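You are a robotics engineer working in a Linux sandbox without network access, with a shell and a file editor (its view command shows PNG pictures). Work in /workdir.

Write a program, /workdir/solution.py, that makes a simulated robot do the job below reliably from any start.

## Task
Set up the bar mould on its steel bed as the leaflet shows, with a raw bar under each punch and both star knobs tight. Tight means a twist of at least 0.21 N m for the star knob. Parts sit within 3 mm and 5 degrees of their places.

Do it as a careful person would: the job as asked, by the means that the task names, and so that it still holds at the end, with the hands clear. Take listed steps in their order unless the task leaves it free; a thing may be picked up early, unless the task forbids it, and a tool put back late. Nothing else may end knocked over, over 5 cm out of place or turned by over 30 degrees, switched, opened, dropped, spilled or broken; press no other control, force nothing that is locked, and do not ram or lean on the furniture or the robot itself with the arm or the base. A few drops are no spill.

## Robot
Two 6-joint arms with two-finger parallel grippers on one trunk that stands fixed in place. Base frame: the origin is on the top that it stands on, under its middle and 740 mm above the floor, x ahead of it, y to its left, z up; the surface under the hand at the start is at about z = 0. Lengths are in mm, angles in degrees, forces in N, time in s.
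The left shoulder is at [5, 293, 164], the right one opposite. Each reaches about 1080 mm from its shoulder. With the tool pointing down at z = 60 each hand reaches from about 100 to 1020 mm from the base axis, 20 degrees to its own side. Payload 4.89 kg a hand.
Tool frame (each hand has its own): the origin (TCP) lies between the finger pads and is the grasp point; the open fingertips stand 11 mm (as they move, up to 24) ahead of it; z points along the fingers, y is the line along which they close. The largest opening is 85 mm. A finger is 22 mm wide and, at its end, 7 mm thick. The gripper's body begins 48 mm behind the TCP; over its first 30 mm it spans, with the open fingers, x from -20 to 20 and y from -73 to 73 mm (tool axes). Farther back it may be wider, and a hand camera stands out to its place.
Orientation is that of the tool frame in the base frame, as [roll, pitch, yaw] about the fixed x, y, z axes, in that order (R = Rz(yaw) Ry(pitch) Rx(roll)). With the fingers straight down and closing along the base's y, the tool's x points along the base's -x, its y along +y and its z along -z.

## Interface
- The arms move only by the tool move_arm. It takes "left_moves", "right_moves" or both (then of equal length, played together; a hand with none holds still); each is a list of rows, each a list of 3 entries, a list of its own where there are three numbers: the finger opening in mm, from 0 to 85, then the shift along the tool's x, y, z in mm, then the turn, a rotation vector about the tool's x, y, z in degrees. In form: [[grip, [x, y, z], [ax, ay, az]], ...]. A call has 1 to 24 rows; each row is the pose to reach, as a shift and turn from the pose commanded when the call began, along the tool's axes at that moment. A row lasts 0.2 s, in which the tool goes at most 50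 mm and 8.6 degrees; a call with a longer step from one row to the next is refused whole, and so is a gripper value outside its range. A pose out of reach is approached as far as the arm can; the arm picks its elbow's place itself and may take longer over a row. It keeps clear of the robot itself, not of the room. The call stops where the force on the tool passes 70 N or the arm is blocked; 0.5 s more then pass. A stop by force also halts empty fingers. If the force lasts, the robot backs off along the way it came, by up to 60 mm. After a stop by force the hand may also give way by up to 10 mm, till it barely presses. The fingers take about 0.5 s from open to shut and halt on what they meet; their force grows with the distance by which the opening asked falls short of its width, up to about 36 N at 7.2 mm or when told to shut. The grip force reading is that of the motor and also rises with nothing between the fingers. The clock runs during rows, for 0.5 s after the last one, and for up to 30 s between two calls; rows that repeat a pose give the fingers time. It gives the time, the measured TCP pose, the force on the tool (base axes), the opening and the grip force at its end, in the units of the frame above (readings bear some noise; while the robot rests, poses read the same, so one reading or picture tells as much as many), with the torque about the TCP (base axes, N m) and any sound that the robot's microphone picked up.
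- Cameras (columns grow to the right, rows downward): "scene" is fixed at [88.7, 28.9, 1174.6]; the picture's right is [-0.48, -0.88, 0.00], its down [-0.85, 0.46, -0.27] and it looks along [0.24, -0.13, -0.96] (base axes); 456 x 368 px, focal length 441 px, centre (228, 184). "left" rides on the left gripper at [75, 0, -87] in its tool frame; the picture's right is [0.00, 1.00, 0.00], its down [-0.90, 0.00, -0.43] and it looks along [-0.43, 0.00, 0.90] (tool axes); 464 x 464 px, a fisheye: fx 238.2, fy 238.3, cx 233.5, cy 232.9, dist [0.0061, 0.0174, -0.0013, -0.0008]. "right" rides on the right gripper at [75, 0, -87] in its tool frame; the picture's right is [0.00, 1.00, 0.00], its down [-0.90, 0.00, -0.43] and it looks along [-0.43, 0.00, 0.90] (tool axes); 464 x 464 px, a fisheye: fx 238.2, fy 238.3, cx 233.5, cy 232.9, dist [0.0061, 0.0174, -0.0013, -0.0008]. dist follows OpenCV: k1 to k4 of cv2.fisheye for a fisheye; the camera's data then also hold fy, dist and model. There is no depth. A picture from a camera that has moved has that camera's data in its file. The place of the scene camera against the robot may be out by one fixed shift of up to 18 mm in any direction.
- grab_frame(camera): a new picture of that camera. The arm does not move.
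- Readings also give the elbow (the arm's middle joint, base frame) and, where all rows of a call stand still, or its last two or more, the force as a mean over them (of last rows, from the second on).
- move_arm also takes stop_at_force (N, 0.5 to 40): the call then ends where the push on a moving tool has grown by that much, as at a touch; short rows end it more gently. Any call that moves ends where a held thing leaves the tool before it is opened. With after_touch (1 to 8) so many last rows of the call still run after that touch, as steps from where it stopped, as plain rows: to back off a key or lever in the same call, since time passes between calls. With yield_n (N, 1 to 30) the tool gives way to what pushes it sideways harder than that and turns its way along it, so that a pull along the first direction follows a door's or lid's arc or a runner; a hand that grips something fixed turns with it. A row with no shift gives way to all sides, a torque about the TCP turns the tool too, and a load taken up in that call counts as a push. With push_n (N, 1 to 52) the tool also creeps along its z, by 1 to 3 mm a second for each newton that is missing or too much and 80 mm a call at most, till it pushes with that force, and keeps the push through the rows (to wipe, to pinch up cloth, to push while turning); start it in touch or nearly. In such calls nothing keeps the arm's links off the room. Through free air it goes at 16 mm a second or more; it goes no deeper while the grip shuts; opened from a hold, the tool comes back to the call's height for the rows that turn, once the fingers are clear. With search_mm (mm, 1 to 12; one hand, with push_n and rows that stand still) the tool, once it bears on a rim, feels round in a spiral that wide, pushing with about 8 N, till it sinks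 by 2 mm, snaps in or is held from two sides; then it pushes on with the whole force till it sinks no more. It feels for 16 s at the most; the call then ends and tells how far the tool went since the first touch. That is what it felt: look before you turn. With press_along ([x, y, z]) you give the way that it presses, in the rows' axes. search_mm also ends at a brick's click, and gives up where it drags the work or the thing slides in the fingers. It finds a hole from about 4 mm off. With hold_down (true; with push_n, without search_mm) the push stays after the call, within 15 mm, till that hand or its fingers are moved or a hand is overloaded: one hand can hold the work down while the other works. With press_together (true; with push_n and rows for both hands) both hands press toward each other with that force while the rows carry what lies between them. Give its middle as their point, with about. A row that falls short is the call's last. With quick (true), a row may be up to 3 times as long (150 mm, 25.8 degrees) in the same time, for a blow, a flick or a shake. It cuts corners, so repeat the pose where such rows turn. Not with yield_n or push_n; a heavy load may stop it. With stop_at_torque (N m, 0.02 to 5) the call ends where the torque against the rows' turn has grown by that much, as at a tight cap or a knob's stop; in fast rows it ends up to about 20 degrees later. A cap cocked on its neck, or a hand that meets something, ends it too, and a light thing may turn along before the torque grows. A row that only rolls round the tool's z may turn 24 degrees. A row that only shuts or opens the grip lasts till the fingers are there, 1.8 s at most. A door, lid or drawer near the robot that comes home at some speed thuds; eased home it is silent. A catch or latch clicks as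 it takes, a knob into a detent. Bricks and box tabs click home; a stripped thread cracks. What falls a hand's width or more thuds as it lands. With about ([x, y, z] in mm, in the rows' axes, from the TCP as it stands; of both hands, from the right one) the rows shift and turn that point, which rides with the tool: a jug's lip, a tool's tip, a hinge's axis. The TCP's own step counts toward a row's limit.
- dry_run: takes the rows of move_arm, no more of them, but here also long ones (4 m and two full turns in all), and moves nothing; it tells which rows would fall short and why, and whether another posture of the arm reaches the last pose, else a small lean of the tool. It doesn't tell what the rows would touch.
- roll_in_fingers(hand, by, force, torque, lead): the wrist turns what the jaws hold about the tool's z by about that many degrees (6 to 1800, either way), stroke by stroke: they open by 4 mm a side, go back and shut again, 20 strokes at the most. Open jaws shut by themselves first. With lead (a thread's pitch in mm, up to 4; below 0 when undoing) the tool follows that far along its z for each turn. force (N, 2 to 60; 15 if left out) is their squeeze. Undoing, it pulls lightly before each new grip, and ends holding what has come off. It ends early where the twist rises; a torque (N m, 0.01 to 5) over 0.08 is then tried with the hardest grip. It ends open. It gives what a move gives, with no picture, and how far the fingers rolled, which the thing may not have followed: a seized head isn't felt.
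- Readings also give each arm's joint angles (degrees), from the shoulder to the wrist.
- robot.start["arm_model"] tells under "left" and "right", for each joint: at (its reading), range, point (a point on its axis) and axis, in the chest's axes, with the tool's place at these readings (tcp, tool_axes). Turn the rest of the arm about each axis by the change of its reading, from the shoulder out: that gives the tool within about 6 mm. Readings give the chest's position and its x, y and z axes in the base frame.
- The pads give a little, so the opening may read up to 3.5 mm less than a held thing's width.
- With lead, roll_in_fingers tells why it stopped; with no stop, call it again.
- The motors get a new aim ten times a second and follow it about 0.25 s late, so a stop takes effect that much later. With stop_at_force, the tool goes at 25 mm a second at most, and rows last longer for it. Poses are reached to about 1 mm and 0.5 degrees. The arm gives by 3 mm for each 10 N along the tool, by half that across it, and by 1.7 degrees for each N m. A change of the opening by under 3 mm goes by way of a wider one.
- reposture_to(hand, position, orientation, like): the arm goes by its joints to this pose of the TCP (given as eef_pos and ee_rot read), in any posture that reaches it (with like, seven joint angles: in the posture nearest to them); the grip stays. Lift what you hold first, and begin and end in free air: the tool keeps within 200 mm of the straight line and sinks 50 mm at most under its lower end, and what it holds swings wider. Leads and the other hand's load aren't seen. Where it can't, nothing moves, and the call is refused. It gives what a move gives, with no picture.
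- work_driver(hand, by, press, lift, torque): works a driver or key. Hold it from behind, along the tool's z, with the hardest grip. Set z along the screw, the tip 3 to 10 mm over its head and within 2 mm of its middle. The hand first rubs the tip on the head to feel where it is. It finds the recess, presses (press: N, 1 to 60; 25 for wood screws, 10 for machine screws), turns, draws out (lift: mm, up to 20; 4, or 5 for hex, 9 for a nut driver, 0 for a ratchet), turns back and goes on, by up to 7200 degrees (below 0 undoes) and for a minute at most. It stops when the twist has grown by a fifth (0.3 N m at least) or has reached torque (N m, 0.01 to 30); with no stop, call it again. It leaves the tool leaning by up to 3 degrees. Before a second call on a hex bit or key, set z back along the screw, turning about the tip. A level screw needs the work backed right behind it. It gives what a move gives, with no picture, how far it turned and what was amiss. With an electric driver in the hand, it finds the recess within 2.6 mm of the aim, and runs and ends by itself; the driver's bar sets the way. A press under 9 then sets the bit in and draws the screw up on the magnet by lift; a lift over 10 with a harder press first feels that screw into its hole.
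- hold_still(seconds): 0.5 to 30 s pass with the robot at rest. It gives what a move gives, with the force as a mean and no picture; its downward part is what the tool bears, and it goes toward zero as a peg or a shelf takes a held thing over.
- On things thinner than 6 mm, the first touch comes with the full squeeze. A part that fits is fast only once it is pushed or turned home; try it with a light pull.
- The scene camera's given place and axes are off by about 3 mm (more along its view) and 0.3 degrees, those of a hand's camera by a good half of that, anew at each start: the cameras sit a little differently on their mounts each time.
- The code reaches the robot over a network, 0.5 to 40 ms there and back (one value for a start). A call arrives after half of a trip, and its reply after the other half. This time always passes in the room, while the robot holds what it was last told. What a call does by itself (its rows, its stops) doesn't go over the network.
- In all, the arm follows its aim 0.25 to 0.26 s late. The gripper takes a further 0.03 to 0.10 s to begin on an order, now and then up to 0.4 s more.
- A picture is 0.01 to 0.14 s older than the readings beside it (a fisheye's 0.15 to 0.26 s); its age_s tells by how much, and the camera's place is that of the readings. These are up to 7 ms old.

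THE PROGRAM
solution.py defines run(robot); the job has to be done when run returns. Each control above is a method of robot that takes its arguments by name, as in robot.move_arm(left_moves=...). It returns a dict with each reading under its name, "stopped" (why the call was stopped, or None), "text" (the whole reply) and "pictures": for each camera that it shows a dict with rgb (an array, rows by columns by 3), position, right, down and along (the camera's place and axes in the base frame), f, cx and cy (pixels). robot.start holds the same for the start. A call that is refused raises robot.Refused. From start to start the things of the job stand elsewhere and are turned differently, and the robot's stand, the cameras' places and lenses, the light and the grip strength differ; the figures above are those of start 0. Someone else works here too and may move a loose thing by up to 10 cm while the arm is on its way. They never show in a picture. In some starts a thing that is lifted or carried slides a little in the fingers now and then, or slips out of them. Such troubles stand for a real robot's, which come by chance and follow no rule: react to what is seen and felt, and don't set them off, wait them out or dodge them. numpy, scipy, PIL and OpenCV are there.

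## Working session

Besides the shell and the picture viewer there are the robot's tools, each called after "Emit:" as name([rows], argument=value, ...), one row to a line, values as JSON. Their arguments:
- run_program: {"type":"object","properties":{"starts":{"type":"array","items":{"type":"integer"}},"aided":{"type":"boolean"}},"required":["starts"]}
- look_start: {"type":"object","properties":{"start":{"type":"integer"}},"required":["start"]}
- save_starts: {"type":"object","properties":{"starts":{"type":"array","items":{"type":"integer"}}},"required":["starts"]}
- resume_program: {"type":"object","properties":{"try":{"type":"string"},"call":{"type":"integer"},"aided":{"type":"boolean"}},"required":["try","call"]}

Start 0 reads:
clock: 0.0
left_eef_pos: [464.3, 99.4, 362.2]
left_ee_rot: [180.0, 0.0, 180.0]
left_force: [0.8, 0.2, -0.1]
left_moment: [0.01, -0.01, -0.02]
left_width: 85.3
left_grip_force: 0.0
left_joint angles: [23.4, 0.9, 0.0, 86.9, 87.8, 90.0, 23.4]
left_elbow: [63.2, 410.4, 589.8]
right_eef_pos: [478.1, -433.9, 362.8]
right_ee_rot: [180.0, 0.0, 180.0]
right_force: [-0.4, -0.2, -0.6]
right_moment: [0.01, -0.03, 0.0]
right_width: 85.2
right_grip_force: 0.2
right_joint angles: [-20.6, -12.9, 0.0, 99.0, 86.2, 90.0, -20.6]
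right_elbow: [-27.1, -382.2, 575.0]
chest position: [0.1, 0.1, 164.0]
chest axes: [[1.0, 0.0, 0.0], [0.0, 1.0, 0.0], [0.0, 0.0, 1.0]]
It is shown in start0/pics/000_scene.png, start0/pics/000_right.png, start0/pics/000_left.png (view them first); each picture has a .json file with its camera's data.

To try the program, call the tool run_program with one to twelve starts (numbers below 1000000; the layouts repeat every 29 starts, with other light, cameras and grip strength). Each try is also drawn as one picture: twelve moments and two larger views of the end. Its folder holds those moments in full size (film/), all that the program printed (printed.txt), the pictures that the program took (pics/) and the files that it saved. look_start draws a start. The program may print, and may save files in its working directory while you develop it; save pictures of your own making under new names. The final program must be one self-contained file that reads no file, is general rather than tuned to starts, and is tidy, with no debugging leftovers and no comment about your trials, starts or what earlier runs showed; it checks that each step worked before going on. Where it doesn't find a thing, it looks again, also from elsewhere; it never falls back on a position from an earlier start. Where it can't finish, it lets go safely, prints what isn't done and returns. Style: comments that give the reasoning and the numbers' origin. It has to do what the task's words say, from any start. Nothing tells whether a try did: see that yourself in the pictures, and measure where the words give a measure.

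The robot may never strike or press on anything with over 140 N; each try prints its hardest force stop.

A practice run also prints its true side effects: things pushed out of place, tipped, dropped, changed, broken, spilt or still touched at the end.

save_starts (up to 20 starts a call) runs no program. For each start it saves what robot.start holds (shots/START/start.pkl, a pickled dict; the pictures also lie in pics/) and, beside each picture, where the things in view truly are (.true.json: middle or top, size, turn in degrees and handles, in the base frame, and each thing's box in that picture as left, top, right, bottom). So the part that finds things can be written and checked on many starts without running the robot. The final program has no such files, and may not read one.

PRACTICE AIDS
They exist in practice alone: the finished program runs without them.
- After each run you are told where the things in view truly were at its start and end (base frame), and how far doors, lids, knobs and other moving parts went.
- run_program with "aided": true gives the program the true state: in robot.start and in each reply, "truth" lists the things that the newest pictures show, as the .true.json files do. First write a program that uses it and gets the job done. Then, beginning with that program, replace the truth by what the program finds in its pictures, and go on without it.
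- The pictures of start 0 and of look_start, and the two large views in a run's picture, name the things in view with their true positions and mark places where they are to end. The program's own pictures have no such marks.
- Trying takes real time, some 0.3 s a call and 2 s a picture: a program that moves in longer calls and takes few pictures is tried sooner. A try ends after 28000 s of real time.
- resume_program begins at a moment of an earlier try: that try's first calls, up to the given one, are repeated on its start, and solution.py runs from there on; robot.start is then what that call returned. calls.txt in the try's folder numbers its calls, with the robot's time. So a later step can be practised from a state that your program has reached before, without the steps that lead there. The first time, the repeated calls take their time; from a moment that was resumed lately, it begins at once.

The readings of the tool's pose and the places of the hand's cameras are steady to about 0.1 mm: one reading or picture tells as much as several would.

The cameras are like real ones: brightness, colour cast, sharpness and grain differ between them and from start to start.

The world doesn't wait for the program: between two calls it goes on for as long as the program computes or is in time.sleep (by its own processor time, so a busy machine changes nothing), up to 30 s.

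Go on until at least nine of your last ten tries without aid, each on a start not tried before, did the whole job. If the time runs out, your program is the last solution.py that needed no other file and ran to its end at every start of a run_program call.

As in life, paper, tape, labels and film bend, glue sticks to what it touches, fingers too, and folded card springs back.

```bash
cd /workdir; ls -laR . | head -50; cat start0/pics/*.json; nproc; python3 -c "import cv2, scipy, numpy; print(cv2.__version__, scipy.__version__, numpy.__version__)"
```

```text
.:
total 16
drwxr-xr-x  4 agent agent 4096 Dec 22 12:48 .
drwxr-xr-x 22 root  root  4096 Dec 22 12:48 ..
drwxr-xr-x  2 agent agent 4096 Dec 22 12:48 pics
drwxr-xr-x  3 agent agent 4096 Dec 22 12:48 start0

./pics:
total 8
drwxr-xr-x 2 agent agent 4096 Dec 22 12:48 .
drwxr-xr-x 4 agent agent 4096 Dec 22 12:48 ..

./start0:
total 12
drwxr-xr-x 3 agent agent 4096 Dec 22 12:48 .
drwxr-xr-x 4 agent agent 4096 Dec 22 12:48 ..
drwxr-xr-x 2 agent agent 4096 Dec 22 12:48 pics

./start0/pics:
total 860
drwxr-xr-x 2 agent agent   4096 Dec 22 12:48 .
drwxr-xr-x 3 agent agent   4096 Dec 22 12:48 ..
-rw-r--r-- 1 agent agent    270 Jan  1  1970 000_left.json
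-rw-r--r-- 1 agent agent 297000 Jan  1  1970 000_left.png
-rw-r--r-- 1 agent agent    270 Jan  1  1970 000_right.json
-rw-r--r-- 1 agent agent 294618 Jan  1  1970 000_right.png
-rw-r--r-- 1 agent agent    195 Jan  1  1970 000_scene.json
-rw-r--r-- 1 agent agent 262707 Jan  1  1970 000_scene.png
{"position": [389.2, 99.2, 449.4], "right": [-0.0005, 1.0, -0.0006], "down": [0.9029, 0.0008, 0.4299], "along": [0.4299, -0.0004, -0.9029], "f": 238.2, "cx": 233.5, "cy": 232.9, "fy": 238.3, "dist": [0.0061, 0.0174, -0.0013, -0.0008], "model": "fisheye", "age_s": 0.202}{"position": [403.3, -432.9, 448.9], "right": [-0.001, 1.0, -0.0002], "down": [0.9029, 0.0009, 0.4298], "along": [0.4298, 0.0003, -0.9029], "f": 238.2, "cx": 233.5, "cy": 232.9, "fy": 238.3, "dist": [0.0061, 0.0174, -0.0013, -0.0008], "model": "fisheye", "age_s": 0.186}{"position": [88.7, 28.9, 1174.6], "right": [-0.4755, -0.8797, 0.0], "down": [-0.8459, 0.4572, -0.2745], "along": [0.2415, -0.1305, -0.9616], "f": 441.2, "cx": 228.0, "cy": 184.0, "age_s": 0.042}2
4.12.0 1.16.1 2.3.5
```

View /workdir/start0/pics/000_scene.png

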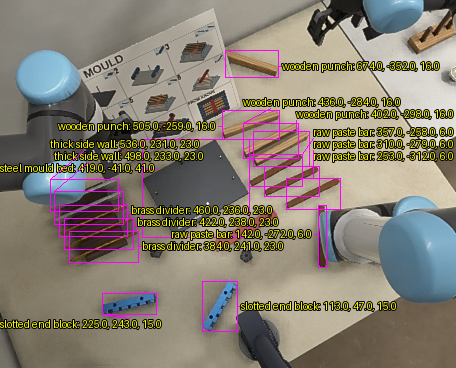

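View /workdir/start0/pics/000_right.png

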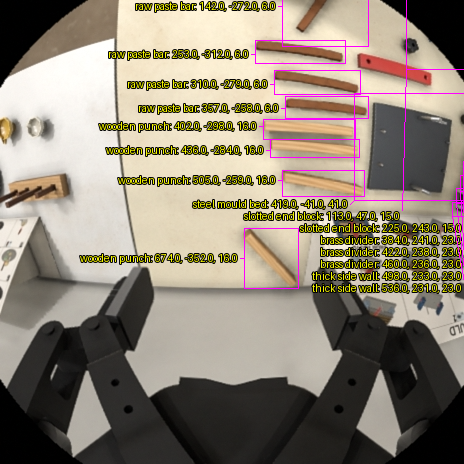

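View /workdir/start0/pics/000_left.png

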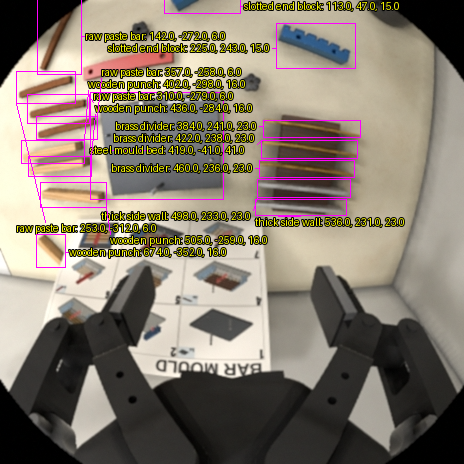

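Emit:
save_starts(starts=[0,1,2,3,4,5,6,7,8,9,10,11,12,13,14,15,16,17,18,19])

```text
shots/0: start.pkl, pics/000_scene.true.json, pics/000_right.true.json, pics/000_left.true.json
shots/1: start.pkl, pics/000_scene.true.json, pics/000_right.true.json, pics/000_left.true.json
shots/2: start.pkl, pics/000_scene.true.json, pics/000_right.true.json, pics/000_left.true.json
shots/3: start.pkl, pics/000_scene.true.json, pics/000_right.true.json, pics/000_left.true.json
shots/4: start.pkl, pics/000_scene.true.json, pics/000_right.true.json, pics/000_left.true.json
shots/5: start.pkl, pics/000_scene.true.json, pics/000_right.true.json, pics/000_left.true.json
shots/6: start.pkl, pics/000_scene.true.json, pics/000_right.true.json, pics/000_left.true.json
shots/7: start.pkl, pics/000_scene.true.json, pics/000_right.true.json, pics/000_left.true.json
shots/8: start.pkl, pics/000_scene.true.json, pics/000_right.true.json, pics/000_left.true.json
shots/9: start.pkl, pics/000_scene.true.json, pics/000_right.true.json, pics/000_left.true.json
shots/10: start.pkl, pics/000_scene.true.json, pics/000_right.true.json, pics/000_left.true.json
shots/11: start.pkl, pics/000_scene.true.json, pics/000_right.true.json, pics/000_left.true.json
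shots/12: start.pkl, pics/000_scene.true.json, pics/000_right.true.json, pics/000_left.true.json
shots/13: start.pkl, pics/000_scene.true.json, pics/000_right.true.json, pics/000_left.true.json
shots/14: start.pkl, pics/000_scene.true.json, pics/000_right.true.json, pics/000_left.true.json
shots/15: start.pkl, pics/000_scene.true.json, pics/000_right.true.json, pics/000_left.true.json
shots/16: start.pkl, pics/000_scene.true.json, pics/000_right.true.json, pics/000_left.true.json
shots/17: start.pkl, pics/000_scene.true.json, pics/000_right.true.json, pics/000_left.true.json
shots/18: start.pkl, pics/000_scene.true.json, pics/000_right.true.json, pics/000_left.true.json
shots/19: start.pkl, pics/000_scene.true.json, pics/000_right.true.json, pics/000_left.true.json
```

Emit:
look_start(start=1)

```text
clock: 0.0
left_eef_pos: [595.9, 99.0, 270.6]
left_ee_rot: [180.0, 0.0, 180.0]
left_force: [-0.4, 0.3, -0.4]
left_moment: [0.0, -0.02, -0.01]
left_width: 85.5
left_grip_force: 0.1
left_joint angles: [18.5, 16.7, 0.0, 81.8, 98.6, 90.0, 18.5]
left_elbow: [173.2, 372.6, 571.3]
right_eef_pos: [581.4, -405.8, 348.4]
right_ee_rot: [180.0, 0.0, 180.0]
right_force: [-0.1, 0.7, 0.5]
right_moment: [0.02, 0.0, 0.03]
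right_width: 85.4
right_grip_force: 0.0
right_joint angles: [-13.3, 1.6, 0.0, 88.2, 89.8, 90.0, -13.3]
right_elbow: [73.0, -416.5, 588.1]
chest position: [0.1, 0.0, 163.9]
chest axes: [[1.0, 0.0, 0.0], [0.0, 1.0, 0.0], [0.0, 0.0, 1.0]]
pictures: runs/002_start1/pics/000_scene.png, runs/002_start1/pics/000_right.png, runs/002_start1/pics/000_left.png
```

```bash
cd /workdir; ls shots/0 shots/0/pics; cat shots/0/pics/000_scene.true.json; echo; python3 -c "
import pickle
d=pickle.load(open('shots/0/start.pkl','rb'))
for k,v in d.items():
    if k!='pictures': print(k, v)
for k,v in d['pictures'].items(): print(k, {a:(b if a!='rgb' else b.shape) for a,b in v.items()})
"
```

```text
shots/0:
pics
start.pkl

shots/0/pics:
000_left.json
000_left.png
000_left.true.json
000_right.json
000_right.png
000_right.true.json
000_scene.json
000_scene.png
000_scene.true.json
{"time_s": 0.0, "things": [{"name": "steel mould bed", "centre": [419.0, -41.0, 41.0], "size": [230.0, 180.0, 82.0], "yaw": -88.0, "tilt": 0, "foot_top_z": [0.0, 82.0], "box": [142, 139, 249, 237]}, {"name": "slotted end block", "centre": [113.0, 47.0, 15.0], "size": [24.0, 128.0, 30.0], "yaw": 30.0, "tilt": 0, "foot_top_z": [0.0, 30.0], "box": [202, 281, 237, 331]}, {"name": "slotted end block", "centre": [225.0, 243.0, 15.0], "size": [24.0, 128.0, 30.0], "yaw": -15.0, "tilt": 0, "foot_top_z": [0.0, 30.0], "box": [102, 293, 156, 314]}, {"name": "brass divider", "centre": [384.0, 241.0, 23.0], "size": [180.0, 4.0, 30.0], "yaw": -94.0, "tilt": 0, "foot_top_z": [8.0, 38.0], "box": [69, 231, 138, 262]}, {"name": "brass divider", "centre": [422.0, 238.0, 23.0], "size": [180.0, 4.0, 30.0], "yaw": -94.0, "tilt": 0, "foot_top_z": [8.0, 38.0], "box": [64, 218, 133, 249]}, {"name": "brass divider", "centre": [460.0, 236.0, 23.0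], "size": [180.0, 4.0, 30.0], "yaw": -94.0, "tilt": 0, "foot_top_z": [8.0, 38.0], "box": [59, 205, 127, 236]}, {"name": "thick side wall", "centre": [498.0, 233.0, 23.0], "size": [180.0, 8.0, 30.0], "yaw": -94.0, "tilt": 0, "foot_top_z": [8.0, 38.0], "box": [54, 191, 123, 224]}, {"name": "thick side wall", "centre": [536.0, 231.0, 23.0], "size": [180.0, 8.0, 30.0], "yaw": -94.0, "tilt": 0, "foot_top_z": [8.0, 38.0], "box": [50, 179, 118, 211]}, {"name": "raw paste bar", "centre": [142.0, -272.0, 6.0], "size": [162.0, 17.0, 12.0], "yaw": -31.0, "tilt": 0, "foot_top_z": [0.0, 12.0], "box": [318, 205, 326, 267]}, {"name": "wooden punch", "centre": [402.0, -298.0, 16.0], "size": [165.0, 18.0, 32.0], "yaw": -89.0, "tilt": 0, "foot_top_z": [0.0, 32.0], "box": [253, 131, 309, 166]}, {"name": "raw paste bar", "centre": [253.0, -312.0, 6.0], "size": [162.0, 17.0, 12.0], "yaw": 88.0, "tilt": 0, "foot_top_z": [0.0, 12.0], "box": [286, 178, 340, 209]}, {"name": "wooden punch", "centre": [436.0, -284.0, 16.0], "size": [165.0, 18.0, 32.0], "yaw": -90.0, "tilt": 0, "foot_top_z": [0.0, 32.0], "box": [243, 123, 298, 158]}, {"name": "raw paste bar", "centre": [310.0, -279.0, 6.0], "size": [162.0, 17.0, 12.0], "yaw": 87.0, "tilt": 0, "foot_top_z": [0.0, 12.0], "box": [264, 166, 319, 196]}, {"name": "wooden punch", "centre": [505.0, -259.0, 16.0], "size": [165.0, 18.0, 32.0], "yaw": -97.0, "tilt": 0, "foot_top_z": [0.0, 32.0], "box": [222, 110, 279, 139]}, {"name": "raw paste bar", "centre": [357.0, -258.0, 6.0], "size": [162.0, 17.0, 12.0], "yaw": 91.0, "tilt": 0, "foot_top_z": [0.0, 12.0], "box": [249, 154, 302, 186]}, {"name": "wooden punch", "centre": [674.0, -352.0, 16.0], "size": [165.0, 18.0, 32.0], "yaw": 42.0, "tilt": 0, "foot_top_z": [0.0, 32.0], "box": [225, 50, 278, 77]}]}
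stopped None
text clock: 0.0
left_eef_pos: [464.3, 99.4, 362.2]
left_ee_rot: [180.0, 0.0, 180.0]
left_force: [0.8, 0.2, -0.1]
left_moment: [0.01, -0.01, -0.02]
left_width: 85.3
left_grip_force: 0.0
left_joint angles: [23.4, 0.9, 0.0, 86.9, 87.8, 90.0, 23.4]
left_elbow: [63.2, 410.4, 589.8]
right_eef_pos: [478.1, -433.9, 362.8]
right_ee_rot: [180.0, 0.0, 180.0]
right_force: [-0.4, -0.2, -0.6]
right_moment: [0.01, -0.03, 0.0]
right_width: 85.2
right_grip_force: 0.2
right_joint angles: [-20.6, -12.9, 0.0, 99.0, 86.2, 90.0, -20.6]
right_elbow: [-27.1, -382.2, 575.0]
chest position: [0.1, 0.1, 164.0]
chest axes: [[1.0, 0.0, 0.0], [0.0, 1.0, 0.0], [0.0, 0.0, 1.0]]
clock 0.0
left_eef_pos [464.3, 99.4, 362.2]
left_ee_rot [180.0, 0.0, 180.0]
left_force [0.8, 0.2, -0.1]
left_moment [0.01, -0.01, -0.02]
left_width 85.3
left_grip_force 0.0
left_joint angles [23.4, 0.9, 0.0, 86.9, 87.8, 90.0, 23.4]
left_elbow [63.2, 410.4, 589.8]
right_eef_pos [478.1, -433.9, 362.8]
right_ee_rot [180.0, 0.0, 180.0]
right_force [-0.4, -0.2, -0.6]
right_moment [0.01, -0.03, 0.0]
right_width 85.2
right_grip_force 0.2
right_joint angles [-20.6, -12.9, 0.0, 99.0, 86.2, 90.0, -20.6]
right_elbow [-27.1, -382.2, 575.0]
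chest position [0.1, 0.1, 164.0]
chest axes [[1.0, 0.0, 0.0], [0.0, 1.0, 0.0], [0.0, 0.0, 1.0]]
arm_model {'left': {'at': [23.37, 0.88, 0.0, 86.87, 87.77, 90.0, 23.37], 'range': [[-170.0, 170.0], [-95.0, 112.0], [0.0, 0.0], [2.0, 164.0], [-66.0, 273.0], [-170.0, 170.0], [-175.0, 175.0]], 'point': [[60.0, 420.0, 0.0], [5.3, 293.3, 0.0], [5.3, 293.3, 0.0], [63.2, 411.0, 425.0], [422.8, 255.6, 440.3], [372.4, 139.0, 440.3], [464.2, 99.3, 340.3]], 'axis': [[0.0, 0.0, -1.0], [0.3967, 0.918, 0.0], [0.0, 0.0, 0.0], [0.3967, 0.918, 0.0], [-0.3967, -0.918, 0.0], [0.918, -0.3967, 0.0002], [-0.0002, 0.0001, 1.0]], 'slides': [False, False, False, False, False, False, False], 'tcp': [464.3, 99.3, 198.3], 'tool_axes': [[-1.0, 0.0001, -0.0002], [0.0001, 1.0, -0.0001], [0.0002, -0.0001, -1.0]]}, 'right': {'at': [-20.57, -12.88, 0.0, 99.03, 86.15, 90.0, -20.57], 'range': [[-170.0, 170.0], [-95.0, 112.0], [0.0, 0.0], [2.0, 164.0], [-66.0, 273.0], [-170.0, 170.0], [-175.0, 175.0]], 'point': [[60.0, -420.0, 0.0], [108.5, -290.8, 0.0], [108.5, -290.8, 0.0], [-26.2, -380.2, 414.3], [340.0, -517.6, 440.6], [384.6, -398.7, 440.6], [478.2, -433.8, 340.6]], 'axis': [[0.0, 0.0, 1.0], [0.3513, 0.9362, 0.0], [0.0, 0.0, 0.0], [0.3513, 0.9362, 0.0], [-0.3513, -0.9362, 0.0], [-0.9362, 0.3513, 0.0001], [-0.0001, 0.0, -1.0]], 'slides': [False, False, False, False, False, False, False], 'tcp': [478.2, -433.8, 198.6], 'tool_axes': [[-1.0, 0.0, 0.0001], [0.0, 1.0, 0.0], [-0.0001, 0.0, -1.0]]}}
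scene {'position': array([  88.7,   28.9, 1174.6]), 'right': array([-0.4755, -0.8797,  0.    ]), 'down': array([-0.8459,  0.4572, -0.2745]), 'along': array([ 0.2415, -0.1305, -0.9616]), 'f': 441.2, 'cx': 228.0, 'cy': 184.0, 'age_s': 0.042, 'rgb': (368, 456, 3)}
right {'position': array([ 403.3, -432.9,  448.9]), 'right': array([-1.e-03,  1.e+00, -2.e-04]), 'down': array([9.029e-01, 9.000e-04, 4.298e-01]), 'along': array([ 4.298e-01,  3.000e-04, -9.029e-01]), 'f': 238.2, 'cx': 233.5, 'cy': 232.9, 'fy': 238.3, 'dist': array([ 0.0061,  0.0174, -0.0013, -0.0008]), 'model': 'fisheye', 'age_s': 0.186, 'rgb': (464, 464, 3)}
left {'position': array([389.2,  99.2, 449.4]), 'right': array([-5.e-04,  1.e+00, -6.e-04]), 'down': array([9.029e-01, 8.000e-04, 4.299e-01]), 'along': array([ 4.299e-01, -4.000e-04, -9.029e-01]), 'f': 238.2, 'cx': 233.5, 'cy': 232.9, 'fy': 238.3, 'dist': array([ 0.0061,  0.0174, -0.0013, -0.0008]), 'model': 'fisheye', 'age_s': 0.202, 'rgb': (464, 464, 3)}
```

Emit:
save_starts(starts=[20,21,22,23,24,25,26,27,28])

```text
shots/20: start.pkl, pics/000_scene.true.json, pics/000_right.true.json, pics/000_left.true.json
shots/21: start.pkl, pics/000_scene.true.json, pics/000_right.true.json, pics/000_left.true.json
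shots/22: start.pkl, pics/000_scene.true.json, pics/000_right.true.json, pics/000_left.true.json
shots/23: start.pkl, pics/000_scene.true.json, pics/000_right.true.json, pics/000_left.true.json
shots/24: start.pkl, pics/000_scene.true.json, pics/000_right.true.json, pics/000_left.true.json
shots/25: start.pkl, pics/000_scene.true.json, pics/000_right.true.json, pics/000_left.true.json
shots/26: start.pkl, pics/000_scene.true.json, pics/000_right.true.json, pics/000_left.true.json
shots/27: start.pkl, pics/000_scene.true.json, pics/000_right.true.json, pics/000_left.true.json
shots/28: start.pkl, pics/000_scene.true.json, pics/000_right.true.json, pics/000_left.true.json
```

```bash
cd /workdir; mkdir -p v; python3 -c "
import cv2, numpy as np
im=cv2.imread('shots/0/pics/000_scene.png'); cv2.imwrite('v/s0.png', cv2.resize(im,None,fx=3,fy=3,interpolation=cv2.INTER_CUBIC))
ims=[cv2.imread(f'shots/{i}/pics/000_scene.png') for i in range(1,13)]
print([i.shape for i in ims])
ims=[cv2.resize(i,(456,368)) for i in ims]
cv2.imwrite('v/m1.png', np.vstack([np.hstack(ims[r*4:r*4+4]) for r in range(3)]))
"
```

```text
[(368, 456, 3), (368, 456, 3), (368, 456, 3), (368, 456, 3), (368, 456, 3), (368, 456, 3), (368, 456, 3), (368, 456, 3), (368, 456, 3), (368, 456, 3), (368, 456, 3), (368, 456, 3)]
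```

View /workdir/v/s0.png

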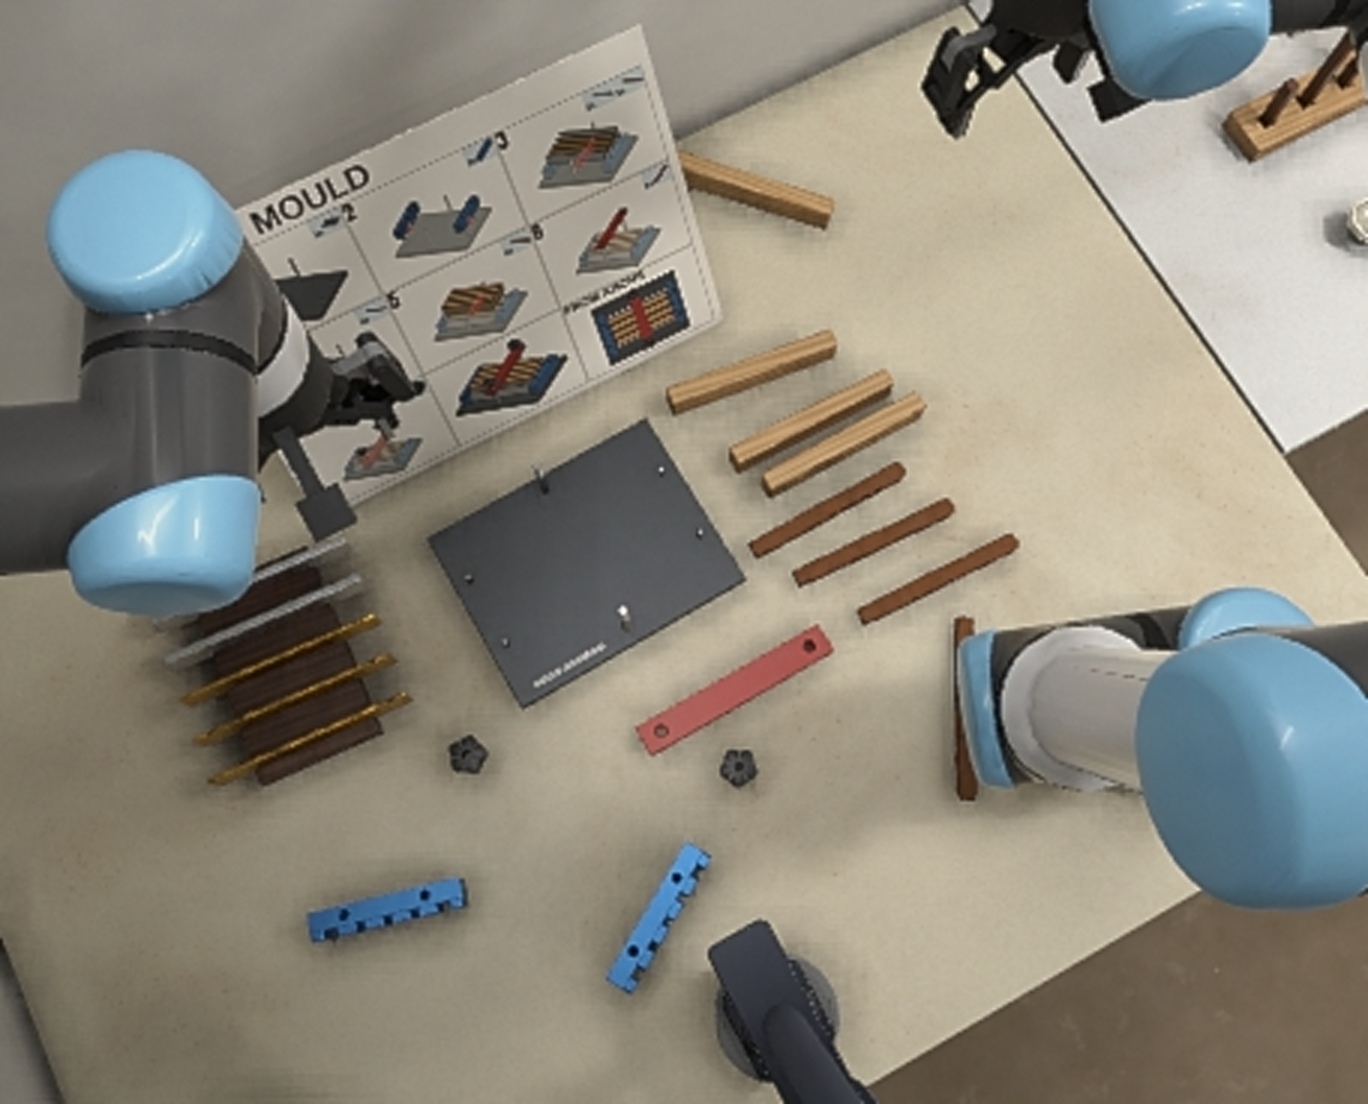

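View /workdir/v/m1.png

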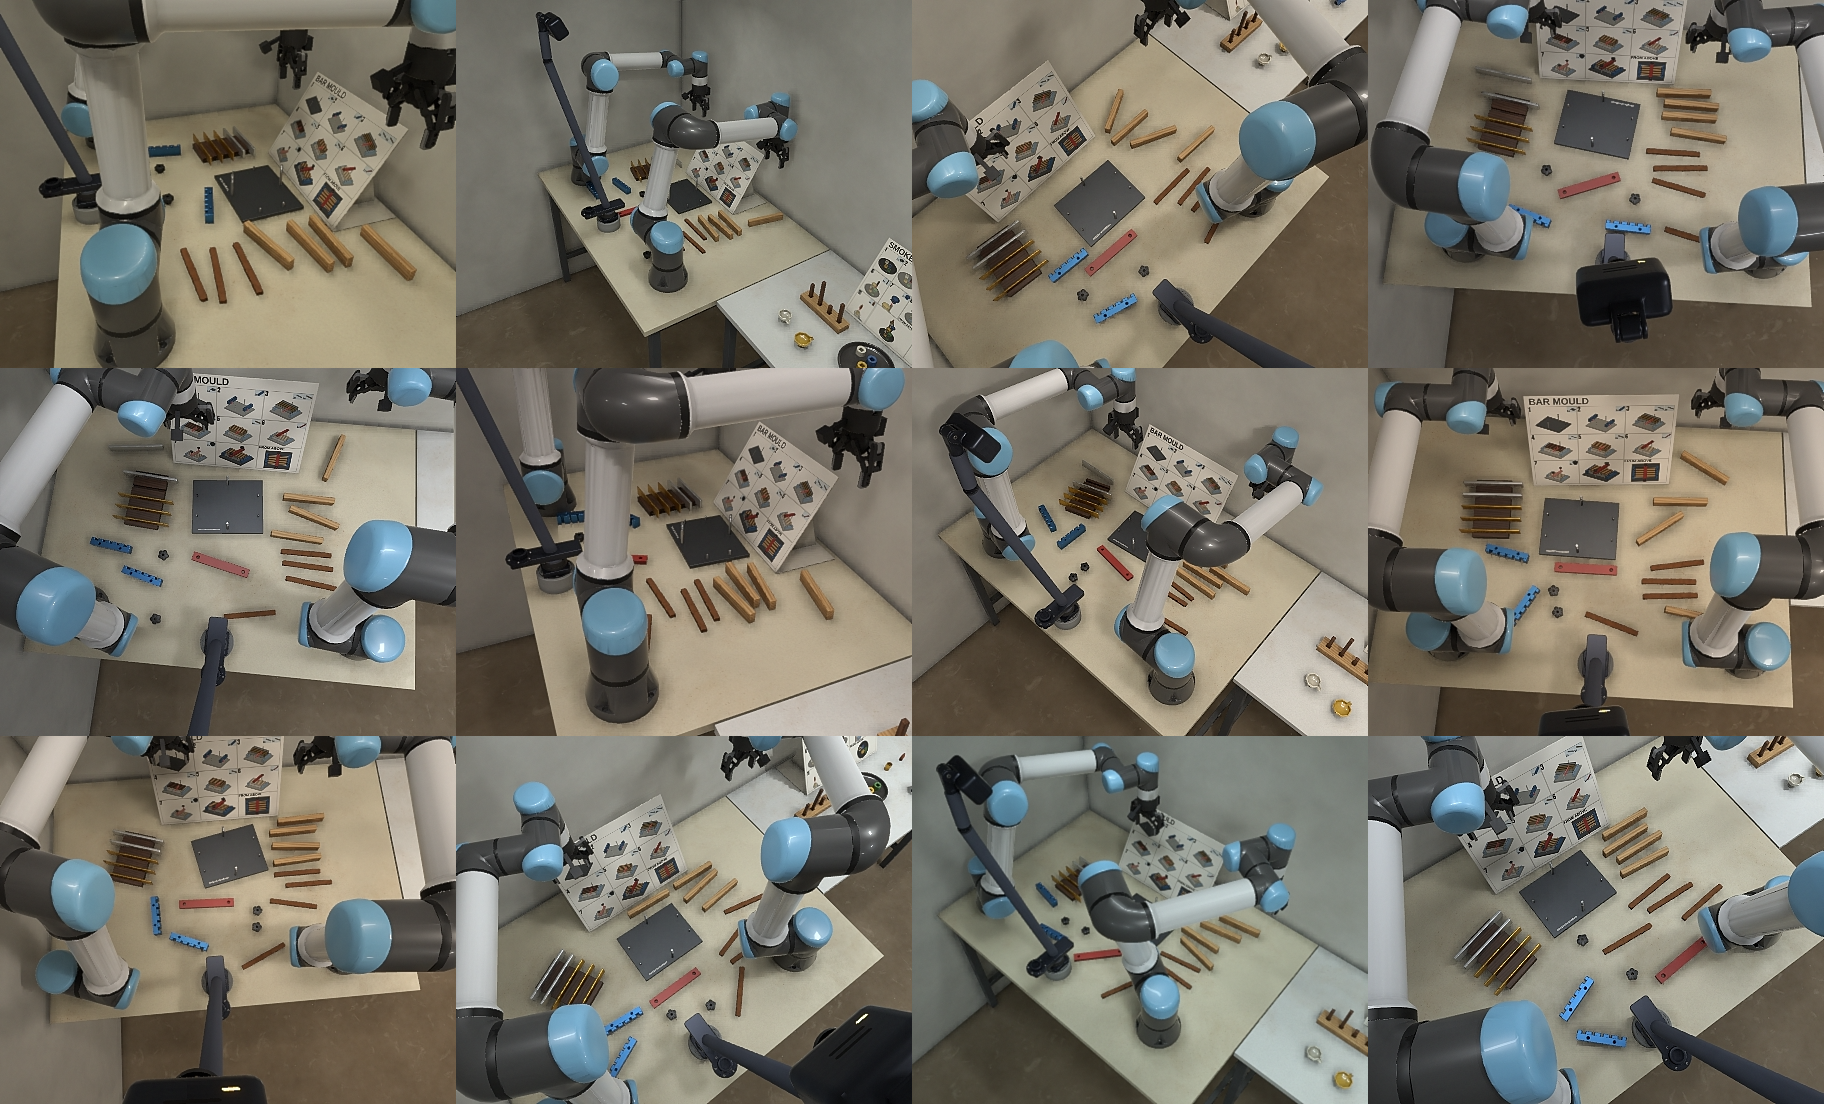

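```bash
cd /workdir; cat > lay.py <<'E'
import json,pickle,numpy as np,cv2
def things(i):
    out=[]
    for c in ['scene','left','right']:
        for t in json.load(open(f'shots/{i}/pics/000_{c}.true.json'))['things']:
            if not any(o['name']==t['name'] and o['centre']==t['centre'] for o in out): out.append(t)
    return out
if __name__=='__main__':
  import collections
  tiles=[]
  sizes=collections.defaultdict(set)
  for i in range(29):
    T=things(i)
    d=pickle.load(open(f'shots/{i}/start.pkl','rb'))
    print(i, dict(collections.Counter(t['name'].split()[-1] for t in T)), [ (t['centre'],t['yaw']) for t in T if 'bed' in t['name']], d['left_eef_pos'],d['right_eef_pos'], d['chest position'])
    im=np.full((300,380,3),255,np.uint8)
    P=lambda x,y:(int(190-y/3.2),int(270-x/3.2))
    for t in T:
        sizes[t['name']].add(tuple(t['size'])+tuple(t['foot_top_z']))
        a=np.radians(t['yaw']);u=np.array([np.cos(a),np.sin(a)]);v=np.array([-u[1],u[0]])
        c=np.array(t['centre'][:2]);s=t['size']
        pts=np.array([P(*(c+u*s[0]/2*k+v*s[1]/2*l)) for k,l in[(1,1),(1,-1),(-1,-1),(-1,1)]])
        col={'bed':(80,80,80),'block':(255,0,0),'divider':(0,200,255),'wall':(150,150,150),'bar':(0,50,120),'punch':(100,160,220)}.get(t['name'].split()[-1],(0,0,255))
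        cv2.fillPoly(im,[pts],col)
    for y in(420,-420): cv2.circle(im,P(60,y),int(75/3.2),(0,0,0),1)
    cv2.circle(im,P(0,0),3,(0,0,0),1)
    cv2.putText(im,str(i),(5,20),0,.6,(0,0,0));cv2.rectangle(im,(0,0),(379,299),(0,0,0))
    tiles.append(im)
  tiles.append(tiles[0]*0)
  cv2.imwrite('v/lay.png',np.vstack([np.hstack(tiles[r*5:r*5+5]) for r in range(6)]))
  for k,v in sizes.items(): print(k,v)
E
python3 lay.py
```

```text
0 {'bed': 1, 'block': 2, 'divider': 3, 'wall': 2, 'bar': 4, 'punch': 4} [([419.0, -41.0, 41.0], -88.0)] [464.3, 99.4, 362.2] [478.1, -433.9, 362.8] [0.1, 0.1, 164.0]
1 {'bed': 1, 'block': 2, 'divider': 3, 'wall': 2, 'bar': 3, 'punch': 4, 'knob': 1} [([448.0, -49.0, 41.0], -87.0)] [595.9, 99.0, 270.6] [581.4, -405.8, 348.4] [0.1, 0.0, 163.9]
2 {'bed': 1, 'block': 2, 'divider': 3, 'wall': 2, 'punch': 4, 'bar': 3, 'knob': 1} [([391.0, 28.0, 41.0], -90.0)] [625.9, 267.8, 289.7] [653.3, -281.9, 271.9] [0.1, 0.4, 164.0]
3 {'bed': 1, 'block': 2, 'divider': 3, 'wall': 2, 'bar': 4, 'punch': 4} [([384.0, -61.0, 41.0], -91.0)] [550.5, 108.6, 299.1] [533.7, -453.1, 325.7] [-0.0, 0.2, 164.0]
4 {'bed': 1, 'block': 2, 'divider': 3, 'wall': 2, 'bar': 4, 'punch': 4} [([423.0, 65.0, 41.0], 81.0)] [551.6, 233.7, 300.8] [517.0, -217.7, 310.8] [-0.2, 0.0, 164.2]
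5 {'bed': 1, 'block': 2, 'divider': 3, 'wall': 2, 'bar': 4, 'punch': 4} [([431.0, 9.0, 41.0], -85.0)] [547.5, 123.0, 294.6] [676.3, -349.0, 273.9] [-0.1, 0.1, 164.0]
6 {'bed': 1, 'block': 2, 'divider': 3, 'wall': 2, 'bar': 4, 'punch': 4} [([446.0, 32.0, 41.0], -93.0)] [530.5, 182.9, 342.8] [613.6, -327.8, 358.2] [-0.1, -0.1, 164.1]
7 {'bed': 1, 'block': 2, 'divider': 3, 'wall': 2, 'bar': 4, 'punch': 4} [([437.0, 25.0, 41.0], -84.0)] [524.1, 200.4, 337.4] [673.4, -311.7, 272.8] [-0.1, 0.1, 164.0]
8 {'bed': 1, 'block': 2, 'divider': 3, 'wall': 2, 'bar': 4, 'punch': 4} [([399.0, 72.0, 41.0], -91.0)] [590.7, 296.9, 291.0] [653.3, -282.1, 271.9] [-0.2, -0.0, 164.1]
9 {'bed': 1, 'block': 2, 'divider': 3, 'wall': 2, 'bar': 4, 'punch': 4} [([429.0, -76.0, 41.0], -78.0)] [626.9, 77.5, 269.9] [524.4, -321.1, 326.8] [0.1, -0.2, 164.1]
10 {'bed': 1, 'block': 2, 'divider': 3, 'wall': 2, 'bar': 4, 'punch': 4} [([352.0, -77.0, 41.0], -90.0)] [558.6, 51.8, 305.9] [567.5, -554.6, 308.3] [0.0, -0.0, 164.0]
11 {'bed': 1, 'block': 2, 'divider': 3, 'wall': 2, 'bar': 4, 'punch': 4} [([368.0, -92.0, 41.0], -90.0)] [557.6, 59.4, 270.3] [452.2, -496.9, 343.1] [0.1, 0.0, 164.0]
12 {'bed': 1, 'block': 2, 'divider': 3, 'wall': 2, 'bar': 4, 'punch': 4} [([449.0, -32.0, 41.0], -87.0)] [556.3, 71.9, 321.0] [481.1, -384.2, 276.5] [-0.1, 0.0, 164.1]
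13 {'bed': 1, 'block': 2, 'divider': 3, 'wall': 2, 'bar': 4, 'punch': 4} [([415.0, 45.0, 41.0], -90.0)] [535.3, 168.2, 341.4] [653.4, -281.9, 272.1] [-0.1, -0.1, 164.0]
14 {'bed': 1, 'block': 2, 'divider': 3, 'wall': 2, 'bar': 4, 'punch': 4} [([435.0, -44.0, 41.0], -104.0)] [553.4, 91.6, 311.8] [610.4, -512.9, 329.2] [-0.1, 0.1, 164.0]
15 {'bed': 1, 'block': 2, 'divider': 3, 'wall': 2, 'bar': 4, 'punch': 4} [([445.0, -30.0, 41.0], -89.0)] [605.2, 166.6, 280.2] [477.3, -387.3, 286.9] [0.0, -0.2, 164.0]
16 {'bed': 1, 'block': 2, 'divider': 3, 'wall': 2, 'bar': 4, 'punch': 4} [([426.0, 70.0, 41.0], -93.0)] [522.8, 203.9, 355.2] [632.9, -266.7, 315.5] [-0.0, -0.1, 164.1]
17 {'bed': 1, 'block': 2, 'divider': 3, 'wall': 2, 'bar': 4, 'punch': 4} [([377.0, 6.0, 41.0], 107.0)] [545.4, 131.6, 338.2] [646.7, -425.1, 327.3] [0.0, -0.1, 163.8]
18 {'bed': 1, 'block': 2, 'divider': 3, 'wall': 2, 'bar': 4, 'punch': 4} [([425.0, -78.0, 41.0], -94.0)] [559.6, 41.4, 269.3] [534.8, -468.5, 366.8] [-0.2, 0.1, 163.9]
19 {'bed': 1, 'block': 2, 'divider': 3, 'wall': 2, 'bar': 4, 'punch': 4} [([445.0, -3.0, 41.0], -90.0)] [590.9, 179.1, 319.1] [631.6, -306.5, 275.1] [0.0, -0.0, 163.9]
20 {'bed': 1, 'block': 2, 'divider': 3, 'wall': 2, 'bar': 4, 'punch': 4} [([408.0, -88.0, 41.0], -92.0)] [388.4, -4.1, 356.4] [503.7, -558.6, 320.0] [-0.0, -0.0, 163.9]
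21 {'bed': 1, 'block': 2, 'divider': 3, 'wall': 2, 'bar': 4, 'punch': 4} [([407.0, 72.0, 41.0], 86.0)] [497.2, 467.1, 320.4] [561.1, -9.1, 323.4] [-0.1, -0.1, 164.1]
22 {'bed': 1, 'block': 2, 'divider': 3, 'wall': 2, 'bar': 4, 'punch': 4} [([435.0, -34.0, 41.0], 100.0)] [538.8, 156.2, 322.8] [582.5, -382.8, 263.9] [0.1, -0.1, 164.0]
23 {'bed': 1, 'block': 2, 'divider': 3, 'wall': 2, 'bar': 4, 'punch': 4} [([375.0, 56.0, 41.0], 1.0)] [494.4, 265.5, 301.1] [509.3, -234.7, 296.6] [-0.1, 0.1, 163.9]
24 {'bed': 1, 'block': 2, 'divider': 3, 'wall': 2, 'bar': 4, 'punch': 4} [([396.0, 3.0, 41.0], -89.0)] [585.9, 237.3, 338.0] [517.7, -216.0, 293.3] [-0.0, -0.0, 164.0]
25 {'bed': 1, 'block': 2, 'divider': 3, 'wall': 2, 'bar': 4, 'punch': 4} [([368.0, 81.0, 41.0], -89.0)] [475.3, 297.8, 311.7] [567.0, -198.9, 351.4] [0.2, 0.2, 164.2]
26 {'bed': 1, 'block': 2, 'divider': 3, 'wall': 2, 'bar': 4, 'punch': 4} [([438.0, 78.0, 41.0], -95.0)] [498.7, 257.1, 316.9] [576.5, -283.4, 321.1] [0.2, 0.1, 163.9]
27 {'bed': 1, 'block': 2, 'divider': 3, 'wall': 2, 'bar': 4, 'punch': 4} [([433.0, -52.0, 41.0], -106.0)] [466.2, 89.7, 358.8] [556.5, -524.3, 277.9] [-0.2, 0.0, 163.8]
28 {'bed': 1, 'block': 2, 'divider': 3, 'wall': 2, 'bar': 4, 'punch': 4} [([409.0, -68.0, 41.0], -87.0)] [560.5, 27.1, 310.3] [553.1, -446.5, 326.9] [0.1, 0.0, 164.1]
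steel mould bed {(230.0, 180.0, 82.0, 0.0, 82.0)}
slotted end block {(24.0, 128.0, 30.0, 0.0, 30.0)}
brass divider {(180.0, 4.0, 30.0, 8.0, 38.0)}
thick side wall {(180.0, 8.0, 30.0, 8.0, 38.0), (180.0, 8.0, 30.0, 0.0, 30.0)}
raw paste bar {(162.0, 17.0, 12.0, 0.0, 12.0)}
wooden punch {(165.0, 18.0, 32.0, 0.0, 32.0)}
star knob {(33.0, 31.0, 22.0, 0.0, 22.0)}
red clamp bar {(28.0, 186.0, 14.0, 0.0, 14.0)}
```

View /workdir/v/lay.png

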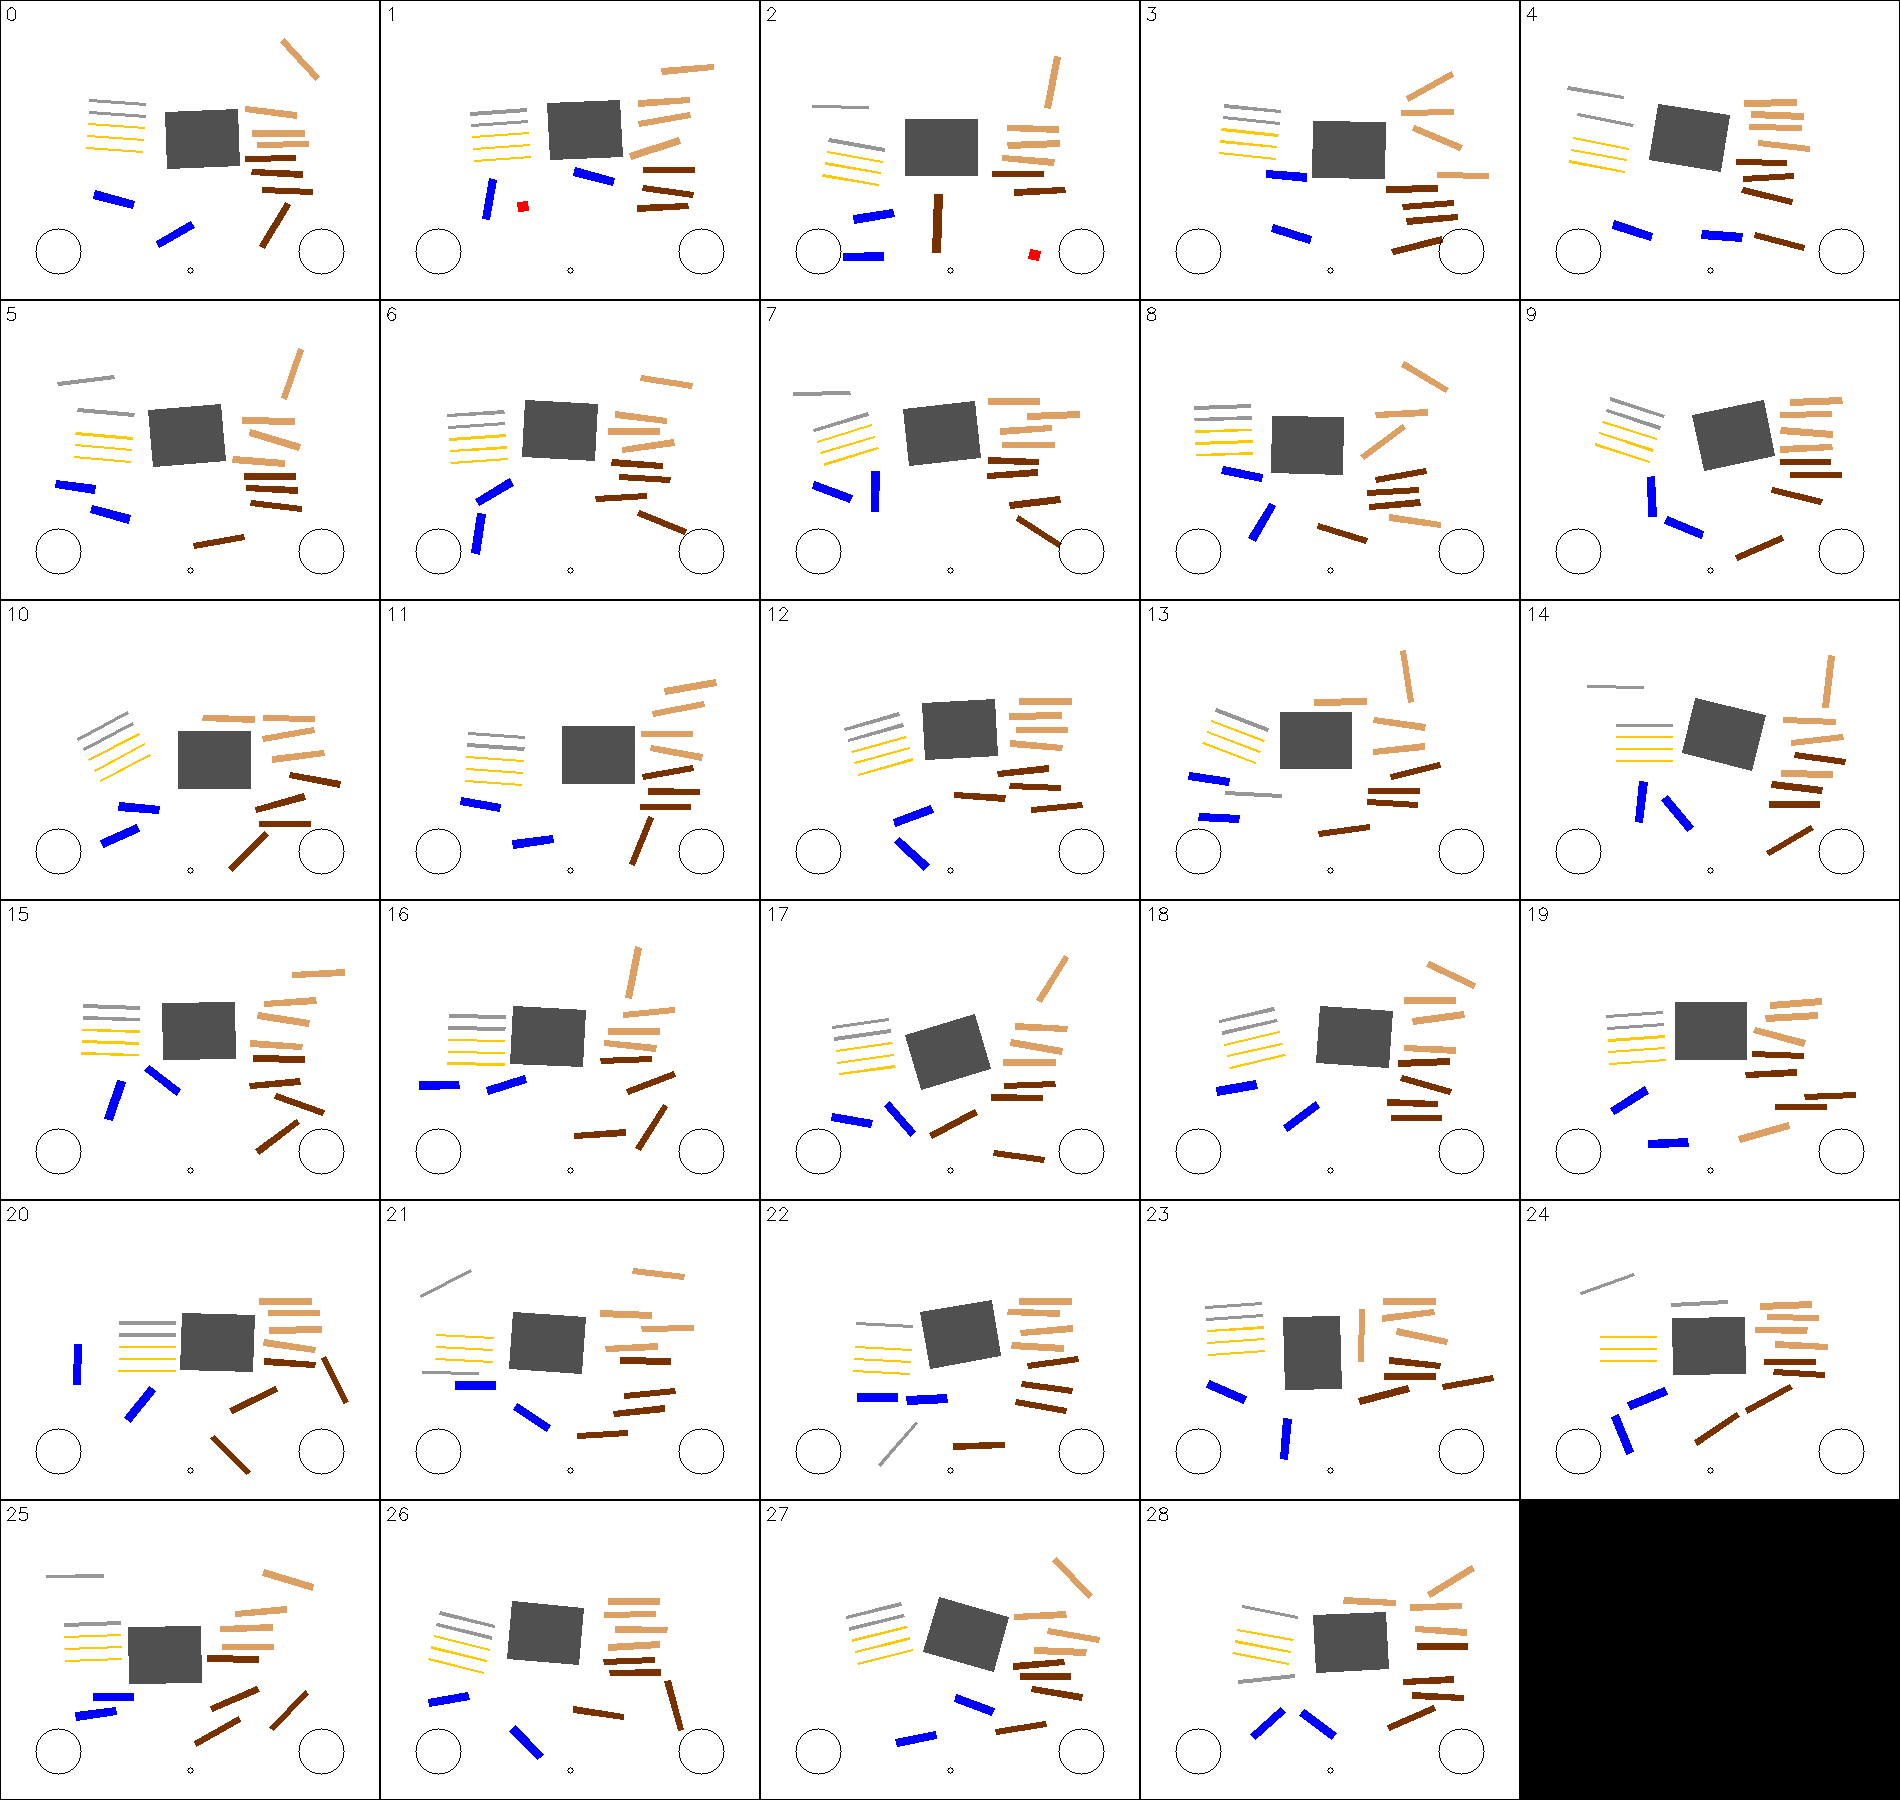

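```bash
cd /workdir; cat > base.py <<'E'
import numpy as np, cv2, json, pickle
from scipy.spatial.transform import Rotation as Rot
def Rz(a):
    a=np.radians(a); return np.array([[np.cos(a),-np.sin(a),0],[np.sin(a),np.cos(a),0],[0,0,1]])
R0=np.diag([-1.,1,-1])
def down(yaw,tilt=0): return Rz(yaw)@R0@Rot.from_euler('y',tilt,degrees=True).as_matrix()
class B:
    def __init__(s,robot):
        s.r=robot; s.s=dict(robot.start); s.g={'left':85,'right':85}; s.n=0
    def pose(s,h):
        return np.array(s.s[h+'_eef_pos'],float), Rot.from_euler('xyz',s.s[h+'_ee_rot'],degrees=True).as_matrix()
    def upd(s,r):
        s.s.update(r); return r
    def go(s,h,p,R=None,g=None,step=45,**kw):
        if g is not None: s.g[h]=g
        while True:
            p0,Ra=s.pose(h)
            if R is None: R=Ra
            d=Ra.T@(np.array(p,float)-p0); rv=Rot.from_matrix(Ra.T@R).as_rotvec(degrees=True)
            n=max(1,int(np.ceil(max(np.linalg.norm(d)/step,np.linalg.norm(rv)/8.3))))
            rows=[[s.g[h],(d*k/n).tolist(),(rv*k/n).tolist()] for k in range(1,min(n,24)+1)]
            r=s.upd(s.r.move_arm(**{h+'_moves':rows},**kw))
            if n<=24 or r['stopped']: return r
    def pic(s,cam,name):
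        r=s.r.grab_frame(camera=cam)
        pickle.dump({k:v for k,v in r.items()},open(f'{name}.pkl','wb'))
        return r
E
cat > ex.py <<'E'
def run(robot):
    b=B(robot)
    print([m for m in dir(robot) if not m.startswith('_')])
    r=b.go('left',[430,-40,330],down(0))
    print(r['text'], r.keys(), r['pictures'].keys())
    r=b.pic('left','a0'); print(r['text'], r.keys())
    b.go('left',[480,-40,280],down(0,0)); b.pic('left','a1')
    b.go('left',[400,-40,280],down(90,0)); 
    r=b.go('left',[400,-40,280],down(170,0)); print(r['text']); b.pic('left','a2')
    r=b.go('left',[400,-40,200],down(170,-50)); print(r['text']); b.pic('left','a3')
    r=b.go('left',[460,-40,150],down(170,-55)); print(r['text']); b.pic('left','a4')
    b.pic('scene','a5')
E
cat base.py ex.py > solution.py
python3 -c "
import numpy as np, json
c=json.load(open('shots/0/pics/000_scene.json'))
def ray(u,v): return np.array(c['along'])+(u-c['cx'])/c['f']*np.array(c['right'])+(v-c['cy'])/c['f']*np.array(c['down'])
for (u,v) in [(240,107),(213,8),(118,168)]:
  for z in (0,100,200,250):
    r=ray(u,v); print(u,v,np.round(c['position']+r*(z-c['position'][2])/r[2]))
"
```

```text
240 107 [ 572. -272.    0.]
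240 107 [ 531. -247.  100.]
240 107 [ 490. -221.  200.]
240 107 [ 469. -208.  250.]
213 8 [ 909. -361.    0.]
213 8 [ 839. -328.  100.]
213 8 [ 769. -295.  200.]
213 8 [ 734. -278.  250.]
118 168 [571. 118.   0.]
118 168 [530. 110. 100.]
118 168 [489. 103. 200.]
118 168 [468.  99. 250.]
```

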